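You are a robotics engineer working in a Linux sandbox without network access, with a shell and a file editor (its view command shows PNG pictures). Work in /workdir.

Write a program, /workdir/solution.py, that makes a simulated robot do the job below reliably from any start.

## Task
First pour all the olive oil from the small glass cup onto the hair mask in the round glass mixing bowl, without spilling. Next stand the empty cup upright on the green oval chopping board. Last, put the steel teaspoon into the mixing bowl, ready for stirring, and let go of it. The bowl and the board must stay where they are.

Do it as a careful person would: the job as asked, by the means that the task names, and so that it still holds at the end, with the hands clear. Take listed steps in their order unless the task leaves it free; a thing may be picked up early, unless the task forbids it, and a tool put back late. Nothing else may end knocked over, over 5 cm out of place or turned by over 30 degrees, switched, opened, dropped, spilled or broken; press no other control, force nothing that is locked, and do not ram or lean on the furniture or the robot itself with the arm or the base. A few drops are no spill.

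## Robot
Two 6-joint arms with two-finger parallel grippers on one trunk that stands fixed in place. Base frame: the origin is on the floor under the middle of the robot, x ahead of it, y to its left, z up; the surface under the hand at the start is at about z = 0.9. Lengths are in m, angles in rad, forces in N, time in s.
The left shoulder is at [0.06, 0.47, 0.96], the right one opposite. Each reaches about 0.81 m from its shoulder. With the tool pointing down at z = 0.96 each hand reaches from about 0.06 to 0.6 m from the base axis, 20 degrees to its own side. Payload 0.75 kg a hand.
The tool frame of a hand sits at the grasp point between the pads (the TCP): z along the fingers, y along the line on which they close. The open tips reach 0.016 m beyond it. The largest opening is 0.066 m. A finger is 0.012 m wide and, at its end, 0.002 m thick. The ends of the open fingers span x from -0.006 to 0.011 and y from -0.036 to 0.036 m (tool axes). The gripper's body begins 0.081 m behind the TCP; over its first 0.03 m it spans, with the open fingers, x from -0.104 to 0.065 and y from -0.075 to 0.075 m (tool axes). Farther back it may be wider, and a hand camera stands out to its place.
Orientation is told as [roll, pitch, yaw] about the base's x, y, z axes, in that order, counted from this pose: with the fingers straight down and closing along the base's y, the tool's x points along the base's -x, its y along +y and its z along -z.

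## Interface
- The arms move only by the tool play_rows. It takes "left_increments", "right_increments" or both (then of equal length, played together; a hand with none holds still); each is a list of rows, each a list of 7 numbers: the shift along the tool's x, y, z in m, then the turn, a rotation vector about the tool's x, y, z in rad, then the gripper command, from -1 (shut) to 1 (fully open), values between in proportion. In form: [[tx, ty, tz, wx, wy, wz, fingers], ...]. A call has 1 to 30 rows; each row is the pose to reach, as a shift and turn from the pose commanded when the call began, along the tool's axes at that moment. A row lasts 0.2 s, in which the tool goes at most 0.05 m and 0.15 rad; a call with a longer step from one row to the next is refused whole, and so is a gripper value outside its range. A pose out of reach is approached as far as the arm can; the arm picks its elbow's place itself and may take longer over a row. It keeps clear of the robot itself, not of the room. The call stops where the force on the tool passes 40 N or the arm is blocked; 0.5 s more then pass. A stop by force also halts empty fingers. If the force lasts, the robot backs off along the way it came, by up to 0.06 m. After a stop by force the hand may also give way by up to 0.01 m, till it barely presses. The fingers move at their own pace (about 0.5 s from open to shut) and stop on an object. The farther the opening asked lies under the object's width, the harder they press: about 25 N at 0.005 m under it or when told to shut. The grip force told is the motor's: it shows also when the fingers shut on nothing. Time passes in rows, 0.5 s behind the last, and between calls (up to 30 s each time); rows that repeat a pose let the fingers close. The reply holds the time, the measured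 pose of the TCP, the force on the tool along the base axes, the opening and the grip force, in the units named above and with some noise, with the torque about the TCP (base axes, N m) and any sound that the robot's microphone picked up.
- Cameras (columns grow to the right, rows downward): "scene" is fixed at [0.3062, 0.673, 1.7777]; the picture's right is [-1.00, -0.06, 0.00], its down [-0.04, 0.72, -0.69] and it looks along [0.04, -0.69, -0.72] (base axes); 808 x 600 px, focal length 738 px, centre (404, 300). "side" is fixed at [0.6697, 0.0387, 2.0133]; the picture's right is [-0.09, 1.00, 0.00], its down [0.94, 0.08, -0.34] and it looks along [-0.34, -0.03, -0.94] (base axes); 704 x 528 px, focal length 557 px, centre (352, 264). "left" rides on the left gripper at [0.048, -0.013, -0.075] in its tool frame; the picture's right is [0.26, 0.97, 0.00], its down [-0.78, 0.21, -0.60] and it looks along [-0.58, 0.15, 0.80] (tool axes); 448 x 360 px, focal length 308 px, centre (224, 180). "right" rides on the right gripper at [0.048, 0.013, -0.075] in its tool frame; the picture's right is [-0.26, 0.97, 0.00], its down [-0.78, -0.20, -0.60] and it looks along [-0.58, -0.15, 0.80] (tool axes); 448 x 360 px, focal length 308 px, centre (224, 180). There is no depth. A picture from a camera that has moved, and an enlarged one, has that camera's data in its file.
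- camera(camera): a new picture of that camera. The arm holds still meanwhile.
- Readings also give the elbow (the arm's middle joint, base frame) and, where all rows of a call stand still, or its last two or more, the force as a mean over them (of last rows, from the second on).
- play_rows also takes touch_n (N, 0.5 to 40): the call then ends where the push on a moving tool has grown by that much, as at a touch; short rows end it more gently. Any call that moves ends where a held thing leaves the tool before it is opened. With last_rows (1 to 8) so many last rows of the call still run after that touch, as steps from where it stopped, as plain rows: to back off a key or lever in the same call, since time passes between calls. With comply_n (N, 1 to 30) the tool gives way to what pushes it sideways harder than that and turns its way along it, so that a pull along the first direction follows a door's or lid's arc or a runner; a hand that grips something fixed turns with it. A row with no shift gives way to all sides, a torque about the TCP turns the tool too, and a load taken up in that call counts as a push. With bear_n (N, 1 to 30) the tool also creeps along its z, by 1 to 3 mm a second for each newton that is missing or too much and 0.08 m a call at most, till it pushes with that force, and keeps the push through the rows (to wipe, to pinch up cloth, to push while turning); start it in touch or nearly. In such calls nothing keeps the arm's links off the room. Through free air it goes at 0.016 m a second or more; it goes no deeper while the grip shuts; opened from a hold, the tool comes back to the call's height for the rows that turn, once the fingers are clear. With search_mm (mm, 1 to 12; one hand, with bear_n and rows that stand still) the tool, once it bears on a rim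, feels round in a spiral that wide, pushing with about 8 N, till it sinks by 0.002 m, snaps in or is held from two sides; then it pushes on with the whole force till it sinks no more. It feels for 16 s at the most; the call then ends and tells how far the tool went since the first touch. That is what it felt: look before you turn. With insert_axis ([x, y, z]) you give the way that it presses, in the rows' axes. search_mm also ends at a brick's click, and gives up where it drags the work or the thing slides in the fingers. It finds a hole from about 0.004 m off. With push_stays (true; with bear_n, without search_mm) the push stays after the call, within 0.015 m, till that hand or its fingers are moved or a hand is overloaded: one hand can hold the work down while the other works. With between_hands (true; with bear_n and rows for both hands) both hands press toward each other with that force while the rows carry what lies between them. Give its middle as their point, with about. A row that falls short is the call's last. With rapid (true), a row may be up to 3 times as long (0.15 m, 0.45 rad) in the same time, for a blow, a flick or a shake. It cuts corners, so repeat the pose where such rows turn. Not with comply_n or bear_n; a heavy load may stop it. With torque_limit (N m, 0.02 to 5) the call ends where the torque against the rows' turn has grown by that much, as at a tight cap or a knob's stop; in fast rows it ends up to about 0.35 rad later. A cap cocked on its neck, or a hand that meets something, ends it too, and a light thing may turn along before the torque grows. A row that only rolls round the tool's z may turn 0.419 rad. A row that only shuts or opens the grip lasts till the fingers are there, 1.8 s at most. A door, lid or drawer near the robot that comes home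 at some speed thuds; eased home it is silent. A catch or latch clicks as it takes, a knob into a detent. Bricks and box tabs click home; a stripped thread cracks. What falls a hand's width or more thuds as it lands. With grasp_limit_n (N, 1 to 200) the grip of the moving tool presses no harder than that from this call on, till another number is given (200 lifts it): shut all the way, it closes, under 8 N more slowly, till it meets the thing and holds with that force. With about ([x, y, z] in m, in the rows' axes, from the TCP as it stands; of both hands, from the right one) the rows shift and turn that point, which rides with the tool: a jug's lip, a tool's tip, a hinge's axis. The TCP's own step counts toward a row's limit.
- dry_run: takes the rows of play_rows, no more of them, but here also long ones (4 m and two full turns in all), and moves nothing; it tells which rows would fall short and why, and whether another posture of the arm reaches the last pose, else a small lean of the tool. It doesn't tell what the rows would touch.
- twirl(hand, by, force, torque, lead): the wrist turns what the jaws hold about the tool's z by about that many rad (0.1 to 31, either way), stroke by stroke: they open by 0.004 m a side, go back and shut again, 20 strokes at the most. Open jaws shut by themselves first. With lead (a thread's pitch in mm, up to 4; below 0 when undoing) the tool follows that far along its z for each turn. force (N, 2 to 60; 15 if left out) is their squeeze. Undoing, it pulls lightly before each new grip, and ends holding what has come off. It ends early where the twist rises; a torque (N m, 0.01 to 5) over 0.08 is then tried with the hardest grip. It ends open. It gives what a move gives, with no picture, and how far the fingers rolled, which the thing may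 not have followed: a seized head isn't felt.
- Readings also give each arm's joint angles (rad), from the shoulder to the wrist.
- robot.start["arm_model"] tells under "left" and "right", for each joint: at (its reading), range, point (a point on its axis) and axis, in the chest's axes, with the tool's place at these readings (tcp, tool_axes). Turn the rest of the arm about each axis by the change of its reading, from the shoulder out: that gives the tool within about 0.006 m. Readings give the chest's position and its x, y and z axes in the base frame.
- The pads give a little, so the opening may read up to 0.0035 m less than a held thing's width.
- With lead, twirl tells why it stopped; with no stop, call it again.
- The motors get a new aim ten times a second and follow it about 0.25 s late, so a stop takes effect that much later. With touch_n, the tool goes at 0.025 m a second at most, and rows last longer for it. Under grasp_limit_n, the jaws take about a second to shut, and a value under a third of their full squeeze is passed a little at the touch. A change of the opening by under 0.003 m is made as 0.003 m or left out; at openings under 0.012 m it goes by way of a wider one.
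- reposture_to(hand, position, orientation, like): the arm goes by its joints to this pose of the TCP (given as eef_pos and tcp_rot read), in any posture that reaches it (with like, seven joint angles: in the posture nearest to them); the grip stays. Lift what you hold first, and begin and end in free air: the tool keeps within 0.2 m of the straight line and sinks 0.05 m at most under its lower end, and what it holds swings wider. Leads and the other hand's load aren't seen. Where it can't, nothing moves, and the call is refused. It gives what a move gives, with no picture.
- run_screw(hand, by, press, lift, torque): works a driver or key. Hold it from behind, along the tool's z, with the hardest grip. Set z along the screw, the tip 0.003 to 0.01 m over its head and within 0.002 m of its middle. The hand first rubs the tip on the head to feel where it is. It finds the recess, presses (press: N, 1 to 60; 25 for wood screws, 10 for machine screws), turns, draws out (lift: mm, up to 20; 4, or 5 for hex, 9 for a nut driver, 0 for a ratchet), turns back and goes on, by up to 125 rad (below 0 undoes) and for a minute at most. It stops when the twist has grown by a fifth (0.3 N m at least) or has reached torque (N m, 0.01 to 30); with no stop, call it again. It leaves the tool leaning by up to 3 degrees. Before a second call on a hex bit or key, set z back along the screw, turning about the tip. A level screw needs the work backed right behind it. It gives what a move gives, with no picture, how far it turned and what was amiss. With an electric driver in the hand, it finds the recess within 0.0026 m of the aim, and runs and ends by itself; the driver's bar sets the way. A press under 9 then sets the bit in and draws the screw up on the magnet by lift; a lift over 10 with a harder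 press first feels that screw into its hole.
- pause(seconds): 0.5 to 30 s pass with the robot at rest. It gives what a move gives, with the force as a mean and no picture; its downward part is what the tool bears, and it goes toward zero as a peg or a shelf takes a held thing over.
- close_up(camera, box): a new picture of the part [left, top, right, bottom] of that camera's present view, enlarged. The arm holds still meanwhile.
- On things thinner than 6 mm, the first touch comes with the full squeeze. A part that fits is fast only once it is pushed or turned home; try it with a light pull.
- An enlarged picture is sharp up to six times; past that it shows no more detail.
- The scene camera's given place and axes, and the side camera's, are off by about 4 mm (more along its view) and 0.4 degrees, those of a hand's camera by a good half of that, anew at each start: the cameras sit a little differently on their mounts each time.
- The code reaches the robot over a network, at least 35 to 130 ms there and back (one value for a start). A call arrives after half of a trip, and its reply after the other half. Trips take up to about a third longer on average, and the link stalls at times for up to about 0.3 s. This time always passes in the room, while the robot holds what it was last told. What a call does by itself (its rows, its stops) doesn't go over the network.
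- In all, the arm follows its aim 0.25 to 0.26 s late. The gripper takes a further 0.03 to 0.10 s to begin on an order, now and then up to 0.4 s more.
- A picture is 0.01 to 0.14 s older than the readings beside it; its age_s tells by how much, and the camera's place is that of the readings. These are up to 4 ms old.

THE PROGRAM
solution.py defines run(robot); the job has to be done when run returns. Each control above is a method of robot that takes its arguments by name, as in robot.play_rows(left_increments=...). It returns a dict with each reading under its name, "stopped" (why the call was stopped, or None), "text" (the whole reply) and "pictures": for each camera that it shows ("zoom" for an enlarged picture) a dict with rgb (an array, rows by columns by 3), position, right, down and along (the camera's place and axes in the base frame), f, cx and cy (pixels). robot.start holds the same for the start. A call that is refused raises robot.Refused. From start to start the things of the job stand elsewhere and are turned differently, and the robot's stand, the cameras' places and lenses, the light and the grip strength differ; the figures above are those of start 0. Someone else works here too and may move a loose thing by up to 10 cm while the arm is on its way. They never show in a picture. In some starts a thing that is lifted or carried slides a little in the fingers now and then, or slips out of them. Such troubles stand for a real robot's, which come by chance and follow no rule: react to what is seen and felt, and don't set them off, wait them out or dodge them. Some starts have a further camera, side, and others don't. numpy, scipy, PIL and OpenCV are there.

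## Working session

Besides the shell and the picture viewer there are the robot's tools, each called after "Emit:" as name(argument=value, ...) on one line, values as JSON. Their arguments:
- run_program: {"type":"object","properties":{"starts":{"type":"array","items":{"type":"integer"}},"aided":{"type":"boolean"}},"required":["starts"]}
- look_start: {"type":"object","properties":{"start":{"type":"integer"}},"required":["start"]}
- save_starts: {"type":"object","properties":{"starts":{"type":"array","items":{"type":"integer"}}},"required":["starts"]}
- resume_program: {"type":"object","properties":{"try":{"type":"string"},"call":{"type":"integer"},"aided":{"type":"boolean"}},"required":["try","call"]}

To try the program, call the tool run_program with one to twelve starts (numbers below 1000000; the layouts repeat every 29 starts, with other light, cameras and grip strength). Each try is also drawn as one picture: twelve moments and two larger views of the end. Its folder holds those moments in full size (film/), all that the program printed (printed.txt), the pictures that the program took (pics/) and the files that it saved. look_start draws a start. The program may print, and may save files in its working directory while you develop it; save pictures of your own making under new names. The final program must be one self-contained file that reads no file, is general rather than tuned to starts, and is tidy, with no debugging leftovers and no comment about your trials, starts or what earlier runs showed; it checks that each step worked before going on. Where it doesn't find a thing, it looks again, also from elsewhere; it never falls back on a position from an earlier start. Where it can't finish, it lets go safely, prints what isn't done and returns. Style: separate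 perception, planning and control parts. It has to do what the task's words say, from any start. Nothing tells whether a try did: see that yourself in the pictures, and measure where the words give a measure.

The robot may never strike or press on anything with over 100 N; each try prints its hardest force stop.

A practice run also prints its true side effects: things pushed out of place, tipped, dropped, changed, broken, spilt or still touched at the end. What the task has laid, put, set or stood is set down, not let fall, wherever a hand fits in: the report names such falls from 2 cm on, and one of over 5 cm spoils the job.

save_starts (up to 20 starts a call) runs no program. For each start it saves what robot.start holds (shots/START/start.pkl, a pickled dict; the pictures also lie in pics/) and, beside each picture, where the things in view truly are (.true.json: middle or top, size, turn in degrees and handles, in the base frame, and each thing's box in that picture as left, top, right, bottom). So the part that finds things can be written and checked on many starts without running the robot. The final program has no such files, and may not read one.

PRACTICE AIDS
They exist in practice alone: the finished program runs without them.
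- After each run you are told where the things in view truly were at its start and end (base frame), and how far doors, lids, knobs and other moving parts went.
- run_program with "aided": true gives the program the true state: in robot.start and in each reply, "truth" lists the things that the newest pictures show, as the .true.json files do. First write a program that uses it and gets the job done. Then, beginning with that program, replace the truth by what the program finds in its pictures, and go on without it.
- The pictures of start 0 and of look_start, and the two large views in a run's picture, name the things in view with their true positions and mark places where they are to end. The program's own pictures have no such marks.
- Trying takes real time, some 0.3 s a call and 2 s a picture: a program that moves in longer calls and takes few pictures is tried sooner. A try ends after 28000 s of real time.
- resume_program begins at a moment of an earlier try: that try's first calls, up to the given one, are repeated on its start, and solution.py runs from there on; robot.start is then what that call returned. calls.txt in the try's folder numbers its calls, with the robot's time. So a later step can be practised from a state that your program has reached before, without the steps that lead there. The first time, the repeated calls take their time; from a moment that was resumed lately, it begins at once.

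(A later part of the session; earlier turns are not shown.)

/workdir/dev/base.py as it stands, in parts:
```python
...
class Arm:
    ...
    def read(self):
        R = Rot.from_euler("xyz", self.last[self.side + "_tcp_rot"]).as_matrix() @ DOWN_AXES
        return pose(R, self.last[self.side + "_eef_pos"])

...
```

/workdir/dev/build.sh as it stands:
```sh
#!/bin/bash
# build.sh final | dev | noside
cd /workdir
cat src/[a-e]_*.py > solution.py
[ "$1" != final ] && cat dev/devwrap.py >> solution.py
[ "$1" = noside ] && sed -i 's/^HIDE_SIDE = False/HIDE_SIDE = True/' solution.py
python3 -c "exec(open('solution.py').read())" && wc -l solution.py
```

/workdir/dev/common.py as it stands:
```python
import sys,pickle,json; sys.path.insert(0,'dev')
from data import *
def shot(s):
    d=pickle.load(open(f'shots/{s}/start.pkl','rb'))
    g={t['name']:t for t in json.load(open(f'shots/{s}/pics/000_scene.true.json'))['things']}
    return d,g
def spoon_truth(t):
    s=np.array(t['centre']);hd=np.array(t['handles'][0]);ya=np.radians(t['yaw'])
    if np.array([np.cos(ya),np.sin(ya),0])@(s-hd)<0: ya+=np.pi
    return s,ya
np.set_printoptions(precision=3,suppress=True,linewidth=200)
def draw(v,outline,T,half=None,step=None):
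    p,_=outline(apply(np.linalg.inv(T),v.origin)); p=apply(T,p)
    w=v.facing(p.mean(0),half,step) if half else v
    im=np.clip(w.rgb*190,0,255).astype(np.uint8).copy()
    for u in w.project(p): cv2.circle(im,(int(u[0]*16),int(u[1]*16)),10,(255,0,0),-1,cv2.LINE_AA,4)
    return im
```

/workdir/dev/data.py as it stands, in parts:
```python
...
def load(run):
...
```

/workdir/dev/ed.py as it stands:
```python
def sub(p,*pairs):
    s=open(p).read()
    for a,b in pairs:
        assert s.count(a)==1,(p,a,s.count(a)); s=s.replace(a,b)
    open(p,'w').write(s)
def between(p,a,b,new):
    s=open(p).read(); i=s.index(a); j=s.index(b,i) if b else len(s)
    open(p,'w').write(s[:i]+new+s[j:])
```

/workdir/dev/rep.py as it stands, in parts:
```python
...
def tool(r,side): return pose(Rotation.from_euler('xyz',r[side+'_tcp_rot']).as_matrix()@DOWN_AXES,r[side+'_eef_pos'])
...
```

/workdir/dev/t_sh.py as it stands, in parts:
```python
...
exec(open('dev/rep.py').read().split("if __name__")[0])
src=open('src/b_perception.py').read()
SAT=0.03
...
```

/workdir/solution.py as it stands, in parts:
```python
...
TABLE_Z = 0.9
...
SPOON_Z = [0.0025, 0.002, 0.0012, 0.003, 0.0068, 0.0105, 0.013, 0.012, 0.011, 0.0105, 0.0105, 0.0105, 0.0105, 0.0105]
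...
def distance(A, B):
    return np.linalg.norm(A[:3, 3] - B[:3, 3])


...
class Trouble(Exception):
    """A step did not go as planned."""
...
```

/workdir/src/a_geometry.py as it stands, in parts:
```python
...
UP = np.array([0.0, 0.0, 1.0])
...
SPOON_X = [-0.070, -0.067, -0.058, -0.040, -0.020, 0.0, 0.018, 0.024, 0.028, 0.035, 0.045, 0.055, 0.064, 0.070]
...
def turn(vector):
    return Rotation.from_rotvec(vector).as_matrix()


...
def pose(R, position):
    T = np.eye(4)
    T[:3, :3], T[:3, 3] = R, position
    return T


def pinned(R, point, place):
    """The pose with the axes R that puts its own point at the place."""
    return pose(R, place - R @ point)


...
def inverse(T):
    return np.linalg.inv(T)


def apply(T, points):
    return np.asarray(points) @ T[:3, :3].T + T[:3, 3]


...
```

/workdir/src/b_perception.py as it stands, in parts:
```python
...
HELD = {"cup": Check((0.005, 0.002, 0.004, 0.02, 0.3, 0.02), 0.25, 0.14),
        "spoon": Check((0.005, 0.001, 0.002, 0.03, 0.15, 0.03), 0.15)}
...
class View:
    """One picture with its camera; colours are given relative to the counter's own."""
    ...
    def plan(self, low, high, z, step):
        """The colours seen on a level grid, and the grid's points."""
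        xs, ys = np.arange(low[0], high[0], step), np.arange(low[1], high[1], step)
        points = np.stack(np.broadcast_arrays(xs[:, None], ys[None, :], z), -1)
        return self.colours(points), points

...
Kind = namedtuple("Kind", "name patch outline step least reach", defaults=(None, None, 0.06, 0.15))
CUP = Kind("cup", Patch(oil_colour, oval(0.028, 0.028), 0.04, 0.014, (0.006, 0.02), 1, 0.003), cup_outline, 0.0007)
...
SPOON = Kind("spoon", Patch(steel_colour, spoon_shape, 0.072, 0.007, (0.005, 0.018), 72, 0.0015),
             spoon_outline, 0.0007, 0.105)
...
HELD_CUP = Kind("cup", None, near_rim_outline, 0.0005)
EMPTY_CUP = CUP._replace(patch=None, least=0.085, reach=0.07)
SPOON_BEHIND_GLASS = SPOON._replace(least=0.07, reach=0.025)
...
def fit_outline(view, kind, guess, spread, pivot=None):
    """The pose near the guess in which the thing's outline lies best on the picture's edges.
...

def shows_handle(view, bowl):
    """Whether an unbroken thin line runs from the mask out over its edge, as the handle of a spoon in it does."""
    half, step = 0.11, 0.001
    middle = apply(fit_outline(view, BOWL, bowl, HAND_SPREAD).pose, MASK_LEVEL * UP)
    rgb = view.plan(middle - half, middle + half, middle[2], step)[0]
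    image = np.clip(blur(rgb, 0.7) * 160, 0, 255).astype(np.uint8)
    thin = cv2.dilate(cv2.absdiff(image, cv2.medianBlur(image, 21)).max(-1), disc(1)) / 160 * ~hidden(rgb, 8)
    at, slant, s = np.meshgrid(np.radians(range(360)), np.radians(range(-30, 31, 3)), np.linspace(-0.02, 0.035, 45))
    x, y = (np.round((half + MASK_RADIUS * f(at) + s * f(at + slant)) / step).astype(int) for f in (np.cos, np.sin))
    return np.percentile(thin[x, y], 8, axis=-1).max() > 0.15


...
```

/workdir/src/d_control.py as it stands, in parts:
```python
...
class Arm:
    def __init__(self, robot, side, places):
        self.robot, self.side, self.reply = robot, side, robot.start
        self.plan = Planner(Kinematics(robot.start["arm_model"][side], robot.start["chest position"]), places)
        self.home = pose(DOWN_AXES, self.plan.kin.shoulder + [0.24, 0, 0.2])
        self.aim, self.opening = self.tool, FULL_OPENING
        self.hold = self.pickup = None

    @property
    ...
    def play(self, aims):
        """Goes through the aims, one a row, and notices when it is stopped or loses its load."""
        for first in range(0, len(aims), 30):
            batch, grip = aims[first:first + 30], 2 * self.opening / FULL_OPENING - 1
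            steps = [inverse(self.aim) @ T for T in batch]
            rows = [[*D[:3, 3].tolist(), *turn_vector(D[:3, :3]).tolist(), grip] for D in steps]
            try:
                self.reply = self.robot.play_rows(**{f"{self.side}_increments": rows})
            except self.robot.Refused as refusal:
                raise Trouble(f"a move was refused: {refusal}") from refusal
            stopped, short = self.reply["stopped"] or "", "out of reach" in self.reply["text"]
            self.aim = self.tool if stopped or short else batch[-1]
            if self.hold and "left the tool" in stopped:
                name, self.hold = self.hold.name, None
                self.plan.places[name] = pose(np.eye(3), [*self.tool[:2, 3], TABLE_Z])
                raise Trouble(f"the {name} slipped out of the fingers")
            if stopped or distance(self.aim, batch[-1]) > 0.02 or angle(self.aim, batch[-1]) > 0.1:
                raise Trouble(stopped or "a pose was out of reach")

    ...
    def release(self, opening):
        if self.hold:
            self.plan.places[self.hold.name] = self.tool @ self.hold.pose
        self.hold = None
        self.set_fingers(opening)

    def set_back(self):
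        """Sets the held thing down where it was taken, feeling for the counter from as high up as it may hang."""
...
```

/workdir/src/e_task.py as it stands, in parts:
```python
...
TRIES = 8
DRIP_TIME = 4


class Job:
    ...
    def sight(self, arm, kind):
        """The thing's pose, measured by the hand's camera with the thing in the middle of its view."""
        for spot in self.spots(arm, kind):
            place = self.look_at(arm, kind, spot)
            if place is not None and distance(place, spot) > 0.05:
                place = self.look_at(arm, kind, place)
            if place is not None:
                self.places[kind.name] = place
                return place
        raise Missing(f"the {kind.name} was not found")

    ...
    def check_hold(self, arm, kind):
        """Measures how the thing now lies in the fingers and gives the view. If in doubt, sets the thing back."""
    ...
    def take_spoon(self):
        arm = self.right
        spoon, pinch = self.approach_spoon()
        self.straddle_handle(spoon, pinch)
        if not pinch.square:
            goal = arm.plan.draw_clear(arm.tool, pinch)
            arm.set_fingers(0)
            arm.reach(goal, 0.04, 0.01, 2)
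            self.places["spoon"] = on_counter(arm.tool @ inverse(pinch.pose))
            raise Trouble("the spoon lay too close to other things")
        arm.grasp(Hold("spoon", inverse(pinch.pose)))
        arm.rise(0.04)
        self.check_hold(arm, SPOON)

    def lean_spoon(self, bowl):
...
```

```bash
cd /workdir; cat > /tmp/e.py <<'EOF'
exec(open('dev/ed.py').read())
sub('src/b_perception.py',
('''EMPTY_CUP = CUP._replace''','''HELD_SPOON = Kind("spoon", None, spoon_outline, 0.00045)
EMPTY_CUP = CUP._replace'''),
('''def shows_handle(view, bowl):''','''def spoon_dangles(view, spoon, tool):
    """Whether the picture fits a spoon that has slid and swung far down in the fingers better than one in this pose."""
    pinched, tip = apply(inverse(spoon), tool[:3, 3]) * [1, 0, 0] + 0.008 * UP, apply(spoon, [SPOON_X[-1], 0, 0.01])
    slid = [spoon @ pinned(turn([0, swing, 0]), pinched - [slide, 0, 0], pinched)
            for swing, slide in product((0.45, 0.9, 1.3), (0, 0.02, 0.04))]
    held, *others = (fit_outline(view, HELD_SPOON, guess, HELD["spoon"].spread, tool) for guess in (spoon, *slid))
    return any(fit.score > held.score + 0.025 and fit.seen > 0.25
               and np.linalg.norm(apply(fit.pose, [SPOON_X[-1], 0, 0.01]) - tip) > 0.044 for fit in others)


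def shows_handle(view, bowl):'''))
EOF
python3 /tmp/e.py; cat > dev/t_hang8.py <<'EOF'
import sys,time
exec(open('dev/rep.py').read().split("if __name__")[0])
S=[s for s in pickle.load(open('dev/holds.pkl','rb')) if s['w']>.003]
isbad=lambda s: abs(s['piv'])>15 or abs(s['slide'])>.016
n={}
for s in S[int(sys.argv[1])::2]:
    t=time.time(); d=spoon_dangles(View(s['pic']),s['guess'],s['T']); k=(bool(s['top']),bool(isbad(s)),d); n[k]=n.get(k,0)+1
    if d!=isbad(s): print('FALSE' if d else 'miss',s['run'],s['i'],'top' if s['top'] else 'low','p%.0f s%.0f tilt %d'%(s['piv'],s['slide']*1000,s['tilt']),'%.1fs'%(time.time()-t))
print(n)
EOF
time (OMP_NUM_THREADS=1 python3 dev/t_hang8.py 0 & OMP_NUM_THREADS=1 python3 dev/t_hang8.py 1; wait)
```

```text
miss 019_start47 26 low p-0 s37 tilt 5 4.1s
FALSE 019_start47 334 low p0 s3 tilt 5 4.2s
FALSE 019_start49 76 low p3 s5 tilt 176 4.1s
FALSE 029_start113 106 low p1 s4 tilt 14 4.6s
miss 030_start122 223 low p39 s4 tilt 38 4.1s
miss 030_start122 309 low p40 s25 tilt 40 4.2s
miss 031_start111 200 low p-0 s24 tilt 4 4.2s
miss 031_start116 942 low p55 s46 tilt 56 4.3s
miss 031_start121 304 low p44 s23 tilt 45 4.3s
{(True, False, False): 25, (False, False, False): 49, (False, True, False): 6, (False, False, True): 3, (True, True, True): 1, (False, True, True): 13}
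FALSE 019_start45 237 low p0 s2 tilt 22 4.2s
FALSE 020_start46 73 low p2 s8 tilt 176 4.1s
FALSE 020_start46 148 low p3 s1 tilt 178 4.3s
FALSE 020_start49 92 low p-0 s6 tilt 16 4.6s
miss 031_start111 204 top p-3 s23 tilt 44 4.1s
miss 031_start121 488 top p24 s46 tilt 72 4.5s
{(False, False, False): 52, (False, True, True): 2, (False, False, True): 4, (True, False, False): 22, (True, True, True): 16, (True, True, False): 2}
real	7m0.962s
user	13m19.067s
sys	0m23.626s
```

```bash
cd /workdir; cat > /tmp/e.py <<'EOF'
exec(open('dev/ed.py').read())
between('src/b_perception.py','def spoon_dangles','def shows_handle','''def spoon_dangles(view, spoon, tool):
    """Whether the picture fits a spoon that has slid and swung far down in the fingers better than one in this pose."""
    pinched, tip = np.array([apply(inverse(spoon), tool[:3, 3])[0], 0, 0.008]), [SPOON_X[-1], 0, SPOON_Z[-1]]
    slid = [spoon @ pinned(turn([0, swing, 0]), pinched - [slide, 0, 0], pinched)
            for swing, slide in product((0.45, 0.9, 1.3), (0, 0.02, 0.04))]
    held, *others = (fit_outline(view, HELD_SPOON, guess, HELD["spoon"].spread, tool) for guess in (spoon, *slid))
    better = [fit.pose for fit in others if fit.score > held.score + 0.025 and fit.seen > 0.25]
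    return any(np.linalg.norm(apply(place, tip) - apply(spoon, tip)) > 0.044 for place in better)


''')
sub('src/d_control.py',
('''        self.hold = self.pickup = None
''','''        self.hold, self.pickup, self.let_go = None, None, {}
'''),
('''                self.plan.places[name] = pose(np.eye(3), [*self.tool[:2, 3], TABLE_Z])
''','''                self.plan.places[name] = self.let_go[name] = pose(np.eye(3), [*self.tool[:2, 3], TABLE_Z])
'''),
('''            self.plan.places[self.hold.name] = self.tool @ self.hold.pose
''','''            self.plan.places[self.hold.name] = self.let_go[self.hold.name] = self.tool @ self.hold.pose
'''))
sub('src/e_task.py',
('''DRIP_TIME = 4
''','''DRIP_TIME = 4
STRAY = 0.25  # what shows farther than this from where a thing left the hand is taken for something else
'''),
('''            if place is not None:
                self.places[kind.name] = place
''','''            if place is not None and distance(place, arm.let_go.get(kind.name, place)) < STRAY:
                self.places[kind.name] = place
'''),
('''        self.check_hold(arm, SPOON)
        _, halfway''','''        spoon = arm.tool @ arm.hold.pose
        if spoon_dangles(self.check_hold(arm, SPOON), spoon, arm.tool):
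            arm.set_back()
            raise Trouble("the spoon has swung down in the fingers")
        _, halfway'''))
EOF
python3 /tmp/e.py; dev/build.sh dev; awk 'length>120' solution.py | head
```

```text
1247 solution.py
            path = [shifted(rest, up * UP - back * heading(azimuth)) for up, back in ((top, 0.06), (0.04, 0.012), (0, 0))]
    LOG[-1]["fits"].append(dict(kind=kind.name, guess=guess, spread=spread, pose=f.pose, score=f.score, seen=f.seen, origin=view.origin))
    finally: LOG[-1].update(side=self.side, aim=self.aim, hold=self.hold and tuple(self.hold), places=dict(self.plan.places))
```

Emit:
run_program(starts=[120,124,126,127,128,129,130,131,132,133], aided=true)

```text
start 120: the program ran to its end; ended at 187 s after 112 calls; force stops 0; side effects: none; picture: runs/032_start120/film.png
truly, at the start (base frame, m): small glass cup middle [0.45, 0.145, 0.925], turned -4.0 degrees; glass mixing bowl middle [0.47, 0.0, 0.936], turned -90.0 degrees; green chopping board top [0.485, 0.34, 0.905], turned 0.0 degrees; teaspoon middle [0.43, -0.282, 0.907], turned 15.0 degrees; oval chopping board middle [0.47, 0.338, 0.902], turned 0.0 degrees; probe thermometer middle [0.525, -0.54, 0.907], turned -90.0 degrees; piece of avocado middle [0.571, 0.616, 0.917], turned -150.0 degrees; outer ring knob middle [0.591, -0.642, 0.958], turned to 0.0 degrees (shut 0.0, open 150.0); inner ring knob middle [0.621, -0.344, 0.958], turned to 0.0 degrees (shut 0.0, open 150.0); piece of avocado middle [0.565, 0.663, 0.915], turned -70.0 degrees; piece of avocado middle [0.622, 0.605, 0.917], turned 60.0 degrees; side plate middle [0.6, 0.64, 0.91], turned -90.0 degrees; piece of avocado middle [0.605, 0.645, 0.917], turned -15.0 degrees
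truly, at the end (base frame, m): small glass cup middle [0.472, 0.318, 0.93], turned 2.0 degrees; glass mixing bowl middle [0.47, 0.0, 0.936], turned -90.0 degrees; green chopping board top [0.485, 0.34, 0.905], turned 0.0 degrees; teaspoon middle [0.493, 0.035, 0.948], turned -134.0 degrees; probe thermometer middle [0.525, -0.54, 0.907], turned -90.0 degrees; oval chopping board middle [0.47, 0.338, 0.902], turned 0.0 degrees; outer ring knob middle [0.591, -0.642, 0.958], turned to 0.0 degrees (shut 0.0, open 150.0); piece of avocado middle [0.571, 0.616, 0.917], turned -150.0 degrees; inner ring knob middle [0.621, -0.344, 0.958], turned to 0.0 degrees (shut 0.0, open 150.0); piece of avocado middle [0.622, 0.605, 0.917], turned 60.0 degrees; side plate middle [0.6, 0.64, 0.91], turned -90.0 degrees
truly, parts that move: outer ring knob turns from 0 (shut) to 150 (open) degrees: 0 at the start, 0 to 0 on the way, 0 at the end; inner ring knob turns from 0 (shut) to 150 (open) degrees: 0 at the start, 0 to 0 on the way, 0 at the end; blender speed dial turns from 0 (shut) to 100 (open) degrees: 0 at the start, 0 to 0 on the way, 0 at the end; blender drive coupling turns from 0 (shut) to 360 (open) degrees: -0 at the start, -0 to -0 on the way, -0 at the end
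Done: the oil is poured, the cup stands on the board, the teaspoon is in the bowl.

start 124: the program ran to its end; ended at 190 s after 117 calls; force stops 0; side effects: none; picture: runs/032_start124/film.png
truly, at the start (base frame, m): small glass cup middle [0.515, 0.102, 0.925], turned 10.0 degrees; glass mixing bowl middle [0.52, -0.05, 0.936], turned -90.0 degrees; green chopping board top [0.535, 0.29, 0.905], turned 0.0 degrees; teaspoon middle [0.431, -0.293, 0.907], turned -129.0 degrees; probe thermometer middle [0.575, -0.59, 0.907], turned -90.0 degrees; oval chopping board middle [0.52, 0.288, 0.902], turned 0.0 degrees; piece of avocado middle [0.621, 0.566, 0.917], turned -150.0 degrees; piece of avocado middle [0.615, 0.613, 0.915], turned -70.0 degrees; inner ring knob middle [0.671, -0.394, 0.958], turned to 0.0 degrees (shut 0.0, open 150.0); side plate middle [0.65, 0.59, 0.91], turned -90.0 degrees; piece of avocado middle [0.655, 0.595, 0.917], turned -15.0 degrees
truly, at the end (base frame, m): small glass cup middle [0.523, 0.287, 0.93], turned 12.0 degrees; glass mixing bowl middle [0.52, -0.05, 0.936], turned -90.0 degrees; green chopping board top [0.535, 0.29, 0.905], turned 0.0 degrees; teaspoon middle [0.554, -0.026, 0.948], turned -140.0 degrees; probe thermometer middle [0.575, -0.59, 0.907], turned -90.0 degrees; oval chopping board middle [0.52, 0.288, 0.902], turned 0.0 degrees; inner ring knob middle [0.671, -0.394, 0.958], turned to 0.0 degrees (shut 0.0, open 150.0); side plate middle [0.65, 0.59, 0.91], turned -90.0 degrees
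truly, parts that move: inner ring knob turns from 0 (shut) to 150 (open) degrees: 0 at the start, 0 to 0 on the way, 0 at the end; blender speed dial turns from 0 (shut) to 100 (open) degrees: 0 at the start, 0 to 0 on the way, 0 at the end
Done: the oil is poured, the cup stands on the board, the teaspoon is in the bowl.

start 126: the program ran to its end; ended at 182 s after 115 calls; force stops 0; side effects: none; picture: runs/032_start126/film.png
truly, at the start (base frame, m): small glass cup middle [0.509, 0.043, 0.925], turned 6.0 degrees; glass mixing bowl middle [0.47, -0.1, 0.936], turned -90.0 degrees; green chopping board top [0.485, 0.24, 0.905], turned 0.0 degrees; teaspoon middle [0.449, -0.273, 0.907], turned -62.0 degrees; probe thermometer middle [0.525, -0.64, 0.907], turned -90.0 degrees; piece of avocado middle [0.571, 0.516, 0.917], turned -150.0 degrees; piece of avocado middle [0.565, 0.563, 0.915], turned -70.0 degrees; inner ring knob middle [0.621, -0.444, 0.958], turned to 0.0 degrees (shut 0.0, open 150.0); oval chopping board middle [0.47, 0.238, 0.902], turned 0.0 degrees; piece of avocado middle [0.605, 0.545, 0.917], turned -15.0 degrees; side plate middle [0.6, 0.54, 0.91], turned -90.0 degrees; piece of avocado middle [0.622, 0.505, 0.917], turned 60.0 degrees; piece of avocado middle [0.614, 0.583, 0.919], turned 140.0 degrees; piece of avocado middle [0.646, 0.535, 0.917], turned -80.0 degrees; outer ring knob middle [0.591, -0.742, 0.958], turned to 0.0 degrees (shut 0.0, open 150.0); slice of banana middle [0.585, 0.713, 0.915], turned -11.0 degrees
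truly, at the end (base frame, m): small glass cup middle [0.457, 0.256, 0.93], turned 4.0 degrees; glass mixing bowl middle [0.47, -0.1, 0.936], turned -90.0 degrees; green chopping board top [0.485, 0.24, 0.905], turned 0.0 degrees; teaspoon middle [0.513, -0.093, 0.948], turned -172.0 degrees; probe thermometer middle [0.525, -0.64, 0.907], turned -90.0 degrees; piece of avocado middle [0.571, 0.516, 0.917], turned -150.0 degrees; piece of avocado middle [0.565, 0.563, 0.915], turned -70.0 degrees; inner ring knob middle [0.621, -0.444, 0.958], turned to 0.0 degrees (shut 0.0, open 150.0); oval chopping board middle [0.47, 0.238, 0.902], turned 0.0 degrees; piece of avocado middle [0.605, 0.545, 0.917], turned -15.0 degrees; side plate middle [0.6, 0.54, 0.91], turned -90.0 degrees; piece of avocado middle [0.622, 0.505, 0.917], turned 60.0 degrees; piece of avocado middle [0.614, 0.583, 0.919], turned 140.0 degrees; piece of avocado middle [0.646, 0.535, 0.917], turned -80.0 degrees; outer ring knob middle [0.591, -0.742, 0.958], turned to 0.0 degrees (shut 0.0, open 150.0)
truly, parts that move: inner ring knob turns from 0 (shut) to 150 (open) degrees: 0 at the start, 0 to 0 on the way, 0 at the end; outer ring knob turns from 0 (shut) to 150 (open) degrees: 0 at the start, 0 to 0 on the way, 0 at the end; blender speed dial turns from 0 (shut) to 100 (open) degrees: 0 at the start, 0 to 0 on the way, 0 at the end; blender drive coupling turns from 0 (shut) to 360 (open) degrees: -0 at the start, -0 to -0 on the way, -0 at the end
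Done: the oil is poured, the cup stands on the board, the teaspoon is in the bowl.

start 127: the program ran to its end; ended at 189 s after 124 calls; force stops 0; side effects: none; picture: runs/032_start127/film.png
truly, at the start (base frame, m): small glass cup middle [0.425, 0.158, 0.925], turned -140.0 degrees; glass mixing bowl middle [0.424, -0.014, 0.936], turned 90.0 degrees; green chopping board top [0.485, 0.34, 0.905], turned 0.0 degrees; teaspoon middle [0.29, -0.212, 0.907], turned 117.0 degrees; oval chopping board middle [0.47, 0.338, 0.902], turned 0.0 degrees; probe thermometer middle [0.525, -0.54, 0.907], turned -90.0 degrees; piece of avocado middle [0.571, 0.616, 0.917], turned -150.0 degrees; outer ring knob middle [0.591, -0.642, 0.958], turned to 0.0 degrees (shut 0.0, open 150.0); inner ring knob middle [0.621, -0.344, 0.958], turned to 0.0 degrees (shut 0.0, open 150.0); piece of avocado middle [0.565, 0.663, 0.915], turned -70.0 degrees; piece of avocado middle [0.622, 0.605, 0.917], turned 60.0 degrees; side plate middle [0.6, 0.64, 0.91], turned -90.0 degrees; piece of avocado middle [0.605, 0.645, 0.917], turned -15.0 degrees
truly, at the end (base frame, m): small glass cup middle [0.469, 0.347, 0.93], turned -122.0 degrees; glass mixing bowl middle [0.424, -0.014, 0.936], turned 90.0 degrees; green chopping board top [0.485, 0.34, 0.905], turned 0.0 degrees; teaspoon middle [0.446, 0.018, 0.947], turned -133.0 degrees; probe thermometer middle [0.525, -0.54, 0.907], turned -90.0 degrees; oval chopping board middle [0.47, 0.338, 0.902], turned 0.0 degrees; outer ring knob middle [0.591, -0.642, 0.958], turned to 0.0 degrees (shut 0.0, open 150.0); piece of avocado middle [0.571, 0.616, 0.917], turned -150.0 degrees; inner ring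 knob middle [0.621, -0.344, 0.958], turned to 0.0 degrees (shut 0.0, open 150.0); piece of avocado middle [0.565, 0.663, 0.915], turned -70.0 degrees; piece of avocado middle [0.622, 0.605, 0.917], turned 60.0 degrees; side plate middle [0.6, 0.64, 0.91], turned -90.0 degrees; piece of avocado middle [0.605, 0.645, 0.917], turned -15.0 degrees
truly, parts that move: outer ring knob turns from 0 (shut) to 150 (open) degrees: 0 at the start, 0 to 0 on the way, 0 at the end; inner ring knob turns from 0 (shut) to 150 (open) degrees: 0 at the start, 0 to 0 on the way, 0 at the end; blender speed dial turns from 0 (shut) to 100 (open) degrees: 0 at the start, 0 to 0 on the way, 0 at the end; blender drive coupling turns from 0 (shut) to 360 (open) degrees: -0 at the start, -0 to -0 on the way, -0 at the end; right cupboard door turns from 0 (shut) to 108 (open) degrees: 0 at the start, 0 to 0 on the way, 0 at the end
Done: the oil is poured, the cup stands on the board, the teaspoon is in the bowl.

start 128: the program ran to its end; ended at 191 s after 112 calls; force stops 0; side effects: none; picture: runs/032_start128/film.png
truly, at the start (base frame, m): small glass cup middle [0.568, 0.093, 0.925], turned -91.0 degrees; glass mixing bowl middle [0.407, -0.027, 0.936], turned 176.0 degrees; green chopping board top [0.535, 0.29, 0.905], turned 0.0 degrees; teaspoon middle [0.47, -0.226, 0.907], turned -33.0 degrees; probe thermometer middle [0.575, -0.59, 0.907], turned -90.0 degrees; oval chopping board middle [0.52, 0.288, 0.902], turned 0.0 degrees; piece of avocado middle [0.621, 0.566, 0.917], turned -150.0 degrees; piece of avocado middle [0.615, 0.613, 0.915], turned -70.0 degrees; inner ring knob middle [0.671, -0.394, 0.958], turned to 0.0 degrees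 (shut 0.0, open 150.0); side plate middle [0.65, 0.59, 0.91], turned -90.0 degrees; piece of avocado middle [0.655, 0.595, 0.917], turned -15.0 degrees; piece of avocado middle [0.672, 0.555, 0.917], turned 60.0 degrees
truly, at the end (base frame, m): small glass cup middle [0.525, 0.293, 0.93], turned -95.0 degrees; glass mixing bowl middle [0.407, -0.027, 0.936], turned 176.0 degrees; green chopping board top [0.535, 0.29, 0.905], turned 0.0 degrees; teaspoon middle [0.438, -0.008, 0.946], turned -130.0 degrees; probe thermometer middle [0.575, -0.59, 0.907], turned -90.0 degrees; oval chopping board middle [0.52, 0.288, 0.902], turned 0.0 degrees; piece of avocado middle [0.621, 0.566, 0.917], turned -150.0 degrees; piece of avocado middle [0.615, 0.613, 0.915], turned -70.0 degrees; inner ring knob middle [0.671, -0.394, 0.958], turned to 0.0 degrees (shut 0.0, open 150.0); side plate middle [0.65, 0.59, 0.91], turned -90.0 degrees; piece of avocado middle [0.655, 0.595, 0.917], turned -15.0 degrees; piece of avocado middle [0.672, 0.555, 0.917], turned 60.0 degrees
truly, parts that move: inner ring knob turns from 0 (shut) to 150 (open) degrees: 0 at the start, 0 to 0 on the way, 0 at the end; blender speed dial turns from 0 (shut) to 100 (open) degrees: 0 at the start, 0 to 0 on the way, 0 at the end; blender drive coupling turns from 0 (shut) to 360 (open) degrees: -0 at the start, -0 to -0 on the way, -0 at the end; right cupboard door turns from 0 (shut) to 108 (open) degrees: 0 at the start, 0 to 0 on the way, 0 at the end
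Done: the oil is poured, the cup stands on the board, the teaspoon is in the bowl.

start 129: the program ran to its end; ended at 196 s after 137 calls; force stops 0; side effects: none; picture: runs/032_start129/film.png
truly, at the start (base frame, m): small glass cup middle [0.5, 0.155, 0.925], turned -90.0 degrees; glass mixing bowl middle [0.457, 0.015, 0.936], turned -1.0 degrees; green chopping board top [0.485, 0.34, 0.905], turned 0.0 degrees; teaspoon middle [0.41, -0.304, 0.907], turned -50.0 degrees; oval chopping board middle [0.47, 0.338, 0.902], turned 0.0 degrees; probe thermometer middle [0.525, -0.54, 0.907], turned -90.0 degrees; piece of avocado middle [0.571, 0.616, 0.917], turned -150.0 degrees; outer ring knob middle [0.591, -0.642, 0.958], turned to 0.0 degrees (shut 0.0, open 150.0); inner ring knob middle [0.621, -0.344, 0.958], turned to 0.0 degrees (shut 0.0, open 150.0); piece of avocado middle [0.565, 0.663, 0.915], turned -70.0 degrees; piece of avocado middle [0.622, 0.605, 0.917], turned 60.0 degrees; side plate middle [0.6, 0.64, 0.91], turned -90.0 degrees; piece of avocado middle [0.605, 0.645, 0.917], turned -15.0 degrees; piece of avocado middle [0.614, 0.683, 0.919], turned 140.0 degrees
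truly, at the end (base frame, m): small glass cup middle [0.472, 0.322, 0.93], turned -93.0 degrees; glass mixing bowl middle [0.457, 0.015, 0.936], turned -1.0 degrees; green chopping board top [0.485, 0.34, 0.905], turned 0.0 degrees; teaspoon middle [0.471, 0.053, 0.947], turned -129.0 degrees; probe thermometer middle [0.525, -0.54, 0.907], turned -90.0 degrees; oval chopping board middle [0.47, 0.338, 0.902], turned 0.0 degrees; outer ring knob middle [0.591, -0.642, 0.958], turned to 0.0 degrees (shut 0.0, open 150.0); piece of avocado middle [0.571, 0.616, 0.917], turned -150.0 degrees; inner ring knob middle [0.621, -0.344, 0.958], turned to 0.0 degrees (shut 0.0, open 150.0); piece of avocado middle [0.565, 0.663, 0.915], turned -70.0 degrees; piece of avocado middle [0.622, 0.605, 0.917], turned 60.0 degrees; side plate middle [0.6, 0.64, 0.91], turned -90.0 degrees; piece of avocado middle [0.605, 0.645, 0.917], turned -15.0 degrees
truly, parts that move: outer ring knob turns from 0 (shut) to 150 (open) degrees: 0 at the start, 0 to 0 on the way, 0 at the end; inner ring knob turns from 0 (shut) to 150 (open) degrees: 0 at the start, 0 to 0 on the way, 0 at the end; blender speed dial turns from 0 (shut) to 100 (open) degrees: 0 at the start, 0 to 0 on the way, 0 at the end; blender drive coupling turns from 0 (shut) to 360 (open) degrees: -0 at the start, -0 to -0 on the way, -0 at the end
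Done: the oil is poured, the cup stands on the board, the teaspoon is in the bowl.

start 130: the program ran to its end; ended at 191 s after 113 calls; force stops 0; side effects: none; picture: runs/032_start130/film.png
truly, at the start (base frame, m): small glass cup middle [0.462, 0.155, 0.925], turned -94.0 degrees; glass mixing bowl middle [0.442, -0.025, 0.936], turned 170.0 degrees; green chopping board top [0.535, 0.34, 0.905], turned 0.0 degrees; teaspoon middle [0.425, -0.162, 0.907], turned 12.0 degrees; probe thermometer middle [0.575, -0.54, 0.907], turned -90.0 degrees; outer ring knob middle [0.641, -0.642, 0.958], turned to 0.0 degrees (shut 0.0, open 150.0); inner ring knob middle [0.671, -0.344, 0.958], turned to 0.0 degrees (shut 0.0, open 150.0)
truly, at the end (base frame, m): small glass cup middle [0.526, 0.345, 0.93], turned -57.0 degrees; glass mixing bowl middle [0.442, -0.025, 0.936], turned 170.0 degrees; green chopping board top [0.535, 0.34, 0.905], turned 0.0 degrees; teaspoon middle [0.467, 0.009, 0.948], turned -128.0 degrees; oval chopping board middle [0.52, 0.338, 0.902], turned 0.0 degrees; probe thermometer middle [0.575, -0.54, 0.907], turned -90.0 degrees; piece of avocado middle [0.621, 0.616, 0.917], turned -150.0 degrees; outer ring knob middle [0.641, -0.642, 0.958], turned to 0.0 degrees (shut 0.0, open 150.0); inner ring knob middle [0.671, -0.344, 0.958], turned to 0.0 degrees (shut 0.0, open 150.0); piece of avocado middle [0.615, 0.663, 0.915], turned -70.0 degrees
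truly, parts that move: outer ring knob turns from 0 (shut) to 150 (open) degrees: 0 at the start, 0 to 0 on the way, 0 at the end; inner ring knob turns from 0 (shut) to 150 (open) degrees: 0 at the start, 0 to 0 on the way, 0 at the end; blender speed dial turns from 0 (shut) to 100 (open) degrees: 0 at the start, 0 to 0 on the way, 0 at the end
Done: the oil is poured, the cup stands on the board, the teaspoon is in the bowl.

start 131: the program ran to its end; ended at 200 s after 123 calls; force stops 0; side effects: none; picture: runs/032_start131/film.png
truly, at the start (base frame, m): small glass cup middle [0.528, 0.06, 0.925], turned 153.0 degrees; glass mixing bowl middle [0.47, -0.1, 0.936], turned -90.0 degrees; green chopping board top [0.485, 0.24, 0.905], turned 0.0 degrees; teaspoon middle [0.379, -0.392, 0.907], turned 151.0 degrees; probe thermometer middle [0.525, -0.64, 0.907], turned -90.0 degrees; piece of avocado middle [0.571, 0.516, 0.917], turned -150.0 degrees; piece of avocado middle [0.565, 0.563, 0.915], turned -70.0 degrees; inner ring knob middle [0.621, -0.444, 0.958], turned to 0.0 degrees (shut 0.0, open 150.0); oval chopping board middle [0.47, 0.238, 0.902], turned 0.0 degrees; piece of avocado middle [0.605, 0.545, 0.917], turned -15.0 degrees; side plate middle [0.6, 0.54, 0.91], turned -90.0 degrees; piece of avocado middle [0.622, 0.505, 0.917], turned 60.0 degrees; piece of avocado middle [0.614, 0.583, 0.919], turned 140.0 degrees; piece of avocado middle [0.646, 0.535, 0.917], turned -80.0 degrees; slice of banana middle [0.585, 0.713, 0.915], turned -11.0 degrees
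truly, at the end (base frame, m): small glass cup middle [0.468, 0.243, 0.93], turned 159.0 degrees; glass mixing bowl middle [0.47, -0.1, 0.936], turned -90.0 degrees; green chopping board top [0.485, 0.24, 0.905], turned 0.0 degrees; teaspoon middle [0.506, -0.083, 0.947], turned -142.0 degrees; probe thermometer middle [0.525, -0.64, 0.907], turned -90.0 degrees; piece of avocado middle [0.571, 0.516, 0.917], turned -150.0 degrees; inner ring knob middle [0.621, -0.444, 0.958], turned to 0.0 degrees (shut 0.0, open 150.0); oval chopping board middle [0.47, 0.238, 0.902], turned 0.0 degrees; side plate middle [0.6, 0.54, 0.91], turned -90.0 degrees
truly, parts that move: inner ring knob turns from 0 (shut) to 150 (open) degrees: 0 at the start, 0 to 0 on the way, 0 at the end; blender speed dial turns from 0 (shut) to 100 (open) degrees: 0 at the start, 0 to 0 on the way, 0 at the end; outer ring knob turns from 0 (shut) to 150 (open) degrees: 0 at the start, 0 to 0 on the way, 0 at the end
trouble at 79 the spoon is not where it was expected
Done: the oil is poured, the cup stands on the board, the teaspoon is in the bowl.

start 132: the program ran to its end; ended at 204 s after 138 calls; force stops 0; side effects: none; picture: runs/032_start132/film.png
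truly, at the start (base frame, m): small glass cup middle [0.386, 0.151, 0.925], turned -168.0 degrees; glass mixing bowl middle [0.47, 0.0, 0.936], turned -90.0 degrees; green chopping board top [0.485, 0.34, 0.905], turned 0.0 degrees; teaspoon middle [0.455, -0.18, 0.907], turned -142.0 degrees; probe thermometer middle [0.525, -0.54, 0.907], turned -90.0 degrees; oval chopping board middle [0.47, 0.338, 0.902], turned 0.0 degrees; outer ring knob middle [0.591, -0.642, 0.958], turned to 0.0 degrees (shut 0.0, open 150.0); inner ring knob middle [0.621, -0.344, 0.958], turned to 0.0 degrees (shut 0.0, open 150.0)
truly, at the end (base frame, m): small glass cup middle [0.477, 0.341, 0.93], turned -136.0 degrees; glass mixing bowl middle [0.47, 0.0, 0.936], turned -90.0 degrees; green chopping board top [0.485, 0.34, 0.905], turned 0.0 degrees; teaspoon middle [0.497, 0.02, 0.946], turned -143.0 degrees; probe thermometer middle [0.525, -0.54, 0.907], turned -90.0 degrees; oval chopping board middle [0.47, 0.338, 0.902], turned 0.0 degrees; outer ring knob middle [0.591, -0.642, 0.958], turned to 0.0 degrees (shut 0.0, open 150.0); piece of avocado middle [0.571, 0.616, 0.917], turned -150.0 degrees; inner ring knob middle [0.621, -0.344, 0.958], turned to 0.0 degrees (shut 0.0, open 150.0); piece of avocado middle [0.565, 0.663, 0.915], turned -70.0 degrees; piece of avocado middle [0.622, 0.605, 0.917], turned 60.0 degrees; side plate middle [0.6, 0.64, 0.91], turned -90.0 degrees; piece of avocado middle [0.605, 0.645, 0.917], turned -15.0 degrees
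truly, parts that move: outer ring knob turns from 0 (shut) to 150 (open) degrees: 0 at the start, 0 to 0 on the way, 0 at the end; inner ring knob turns from 0 (shut) to 150 (open) degrees: 0 at the start, 0 to 0 on the way, 0 at the end; blender speed dial turns from 0 (shut) to 100 (open) degrees: 0 at the start, 0 to 0 on the way, 0 at the end
Done: the oil is poured, the cup stands on the board, the teaspoon is in the bowl.

start 133: the program ran to its end; ended at 181 s after 121 calls; force stops 0; side effects: none; picture: runs/032_start133/film.png
truly, at the start (base frame, m): small glass cup middle [0.498, 0.165, 0.925], turned -93.0 degrees; glass mixing bowl middle [0.399, -0.012, 0.936], turned -121.0 degrees; green chopping board top [0.485, 0.34, 0.905], turned 0.0 degrees; teaspoon middle [0.348, -0.223, 0.907], turned -169.0 degrees; oval chopping board middle [0.47, 0.338, 0.902], turned 0.0 degrees; probe thermometer middle [0.525, -0.54, 0.907], turned -90.0 degrees; piece of avocado middle [0.571, 0.616, 0.917], turned -150.0 degrees; outer ring knob middle [0.591, -0.642, 0.958], turned to 0.0 degrees (shut 0.0, open 150.0); inner ring knob middle [0.621, -0.344, 0.958], turned to 0.0 degrees (shut 0.0, open 150.0); piece of avocado middle [0.565, 0.663, 0.915], turned -70.0 degrees; piece of avocado middle [0.622, 0.605, 0.917], turned 60.0 degrees; side plate middle [0.6, 0.64, 0.91], turned -90.0 degrees; piece of avocado middle [0.605, 0.645, 0.917], turned -15.0 degrees; piece of avocado middle [0.614, 0.683, 0.919], turned 140.0 degrees
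truly, at the end (base frame, m): small glass cup middle [0.467, 0.348, 0.93], turned -95.0 degrees; glass mixing bowl middle [0.399, -0.012, 0.936], turned -121.0 degrees; green chopping board top [0.485, 0.34, 0.905], turned 0.0 degrees; teaspoon middle [0.425, 0.016, 0.947], turned -133.0 degrees; probe thermometer middle [0.525, -0.54, 0.907], turned -90.0 degrees; oval chopping board middle [0.47, 0.338, 0.902], turned 0.0 degrees; outer ring knob middle [0.591, -0.642, 0.958], turned to 0.0 degrees (shut 0.0, open 150.0); piece of avocado middle [0.571, 0.616, 0.917], turned -150.0 degrees; inner ring knob middle [0.621, -0.344, 0.958], turned to 0.0 degrees (shut 0.0, open 150.0); piece of avocado middle [0.565, 0.663, 0.915], turned -70.0 degrees; piece of avocado middle [0.622, 0.605, 0.917], turned 60.0 degrees; side plate middle [0.6, 0.64, 0.91], turned -90.0 degrees; piece of avocado middle [0.605, 0.645, 0.917], turned -15.0 degrees
truly, parts that move: outer ring knob turns from 0 (shut) to 150 (open) degrees: 0 at the start, 0 to 0 on the way, 0 at the end; inner ring knob turns from 0 (shut) to 150 (open) degrees: 0 at the start, 0 to 0 on the way, 0 at the end; blender speed dial turns from 0 (shut) to 100 (open) degrees: 0 at the start, 0 to 0 on the way, 0 at the end; blender drive coupling turns from 0 (shut) to 360 (open) degrees: -0 at the start, -0 to -0 on the way, -0 at the end
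Done: the oil is poured, the cup stands on the board, the teaspoon is in the bowl.
```

```bash
cd /workdir; ls; wc -l src/*.py; cat dev/build.sh; awk 'length>120 {print FILENAME": "FNR": "length}' src/*.py
```

```text
dev
pics
runs
shots
solution.py
src
start0
  102 src/a_geometry.py
  354 src/b_perception.py
  297 src/c_planning.py
  132 src/d_control.py
  321 src/e_task.py
 1206 total
#!/bin/bash
# build.sh final | dev | noside
cd /workdir
cat src/[a-e]_*.py > solution.py
[ "$1" != final ] && cat dev/devwrap.py >> solution.py
[ "$1" = noside ] && sed -i 's/^HIDE_SIDE = False/HIDE_SIDE = True/' solution.py
python3 -c "exec(open('solution.py').read())" && wc -l solution.py
src/c_planning.py: 273: 122
```

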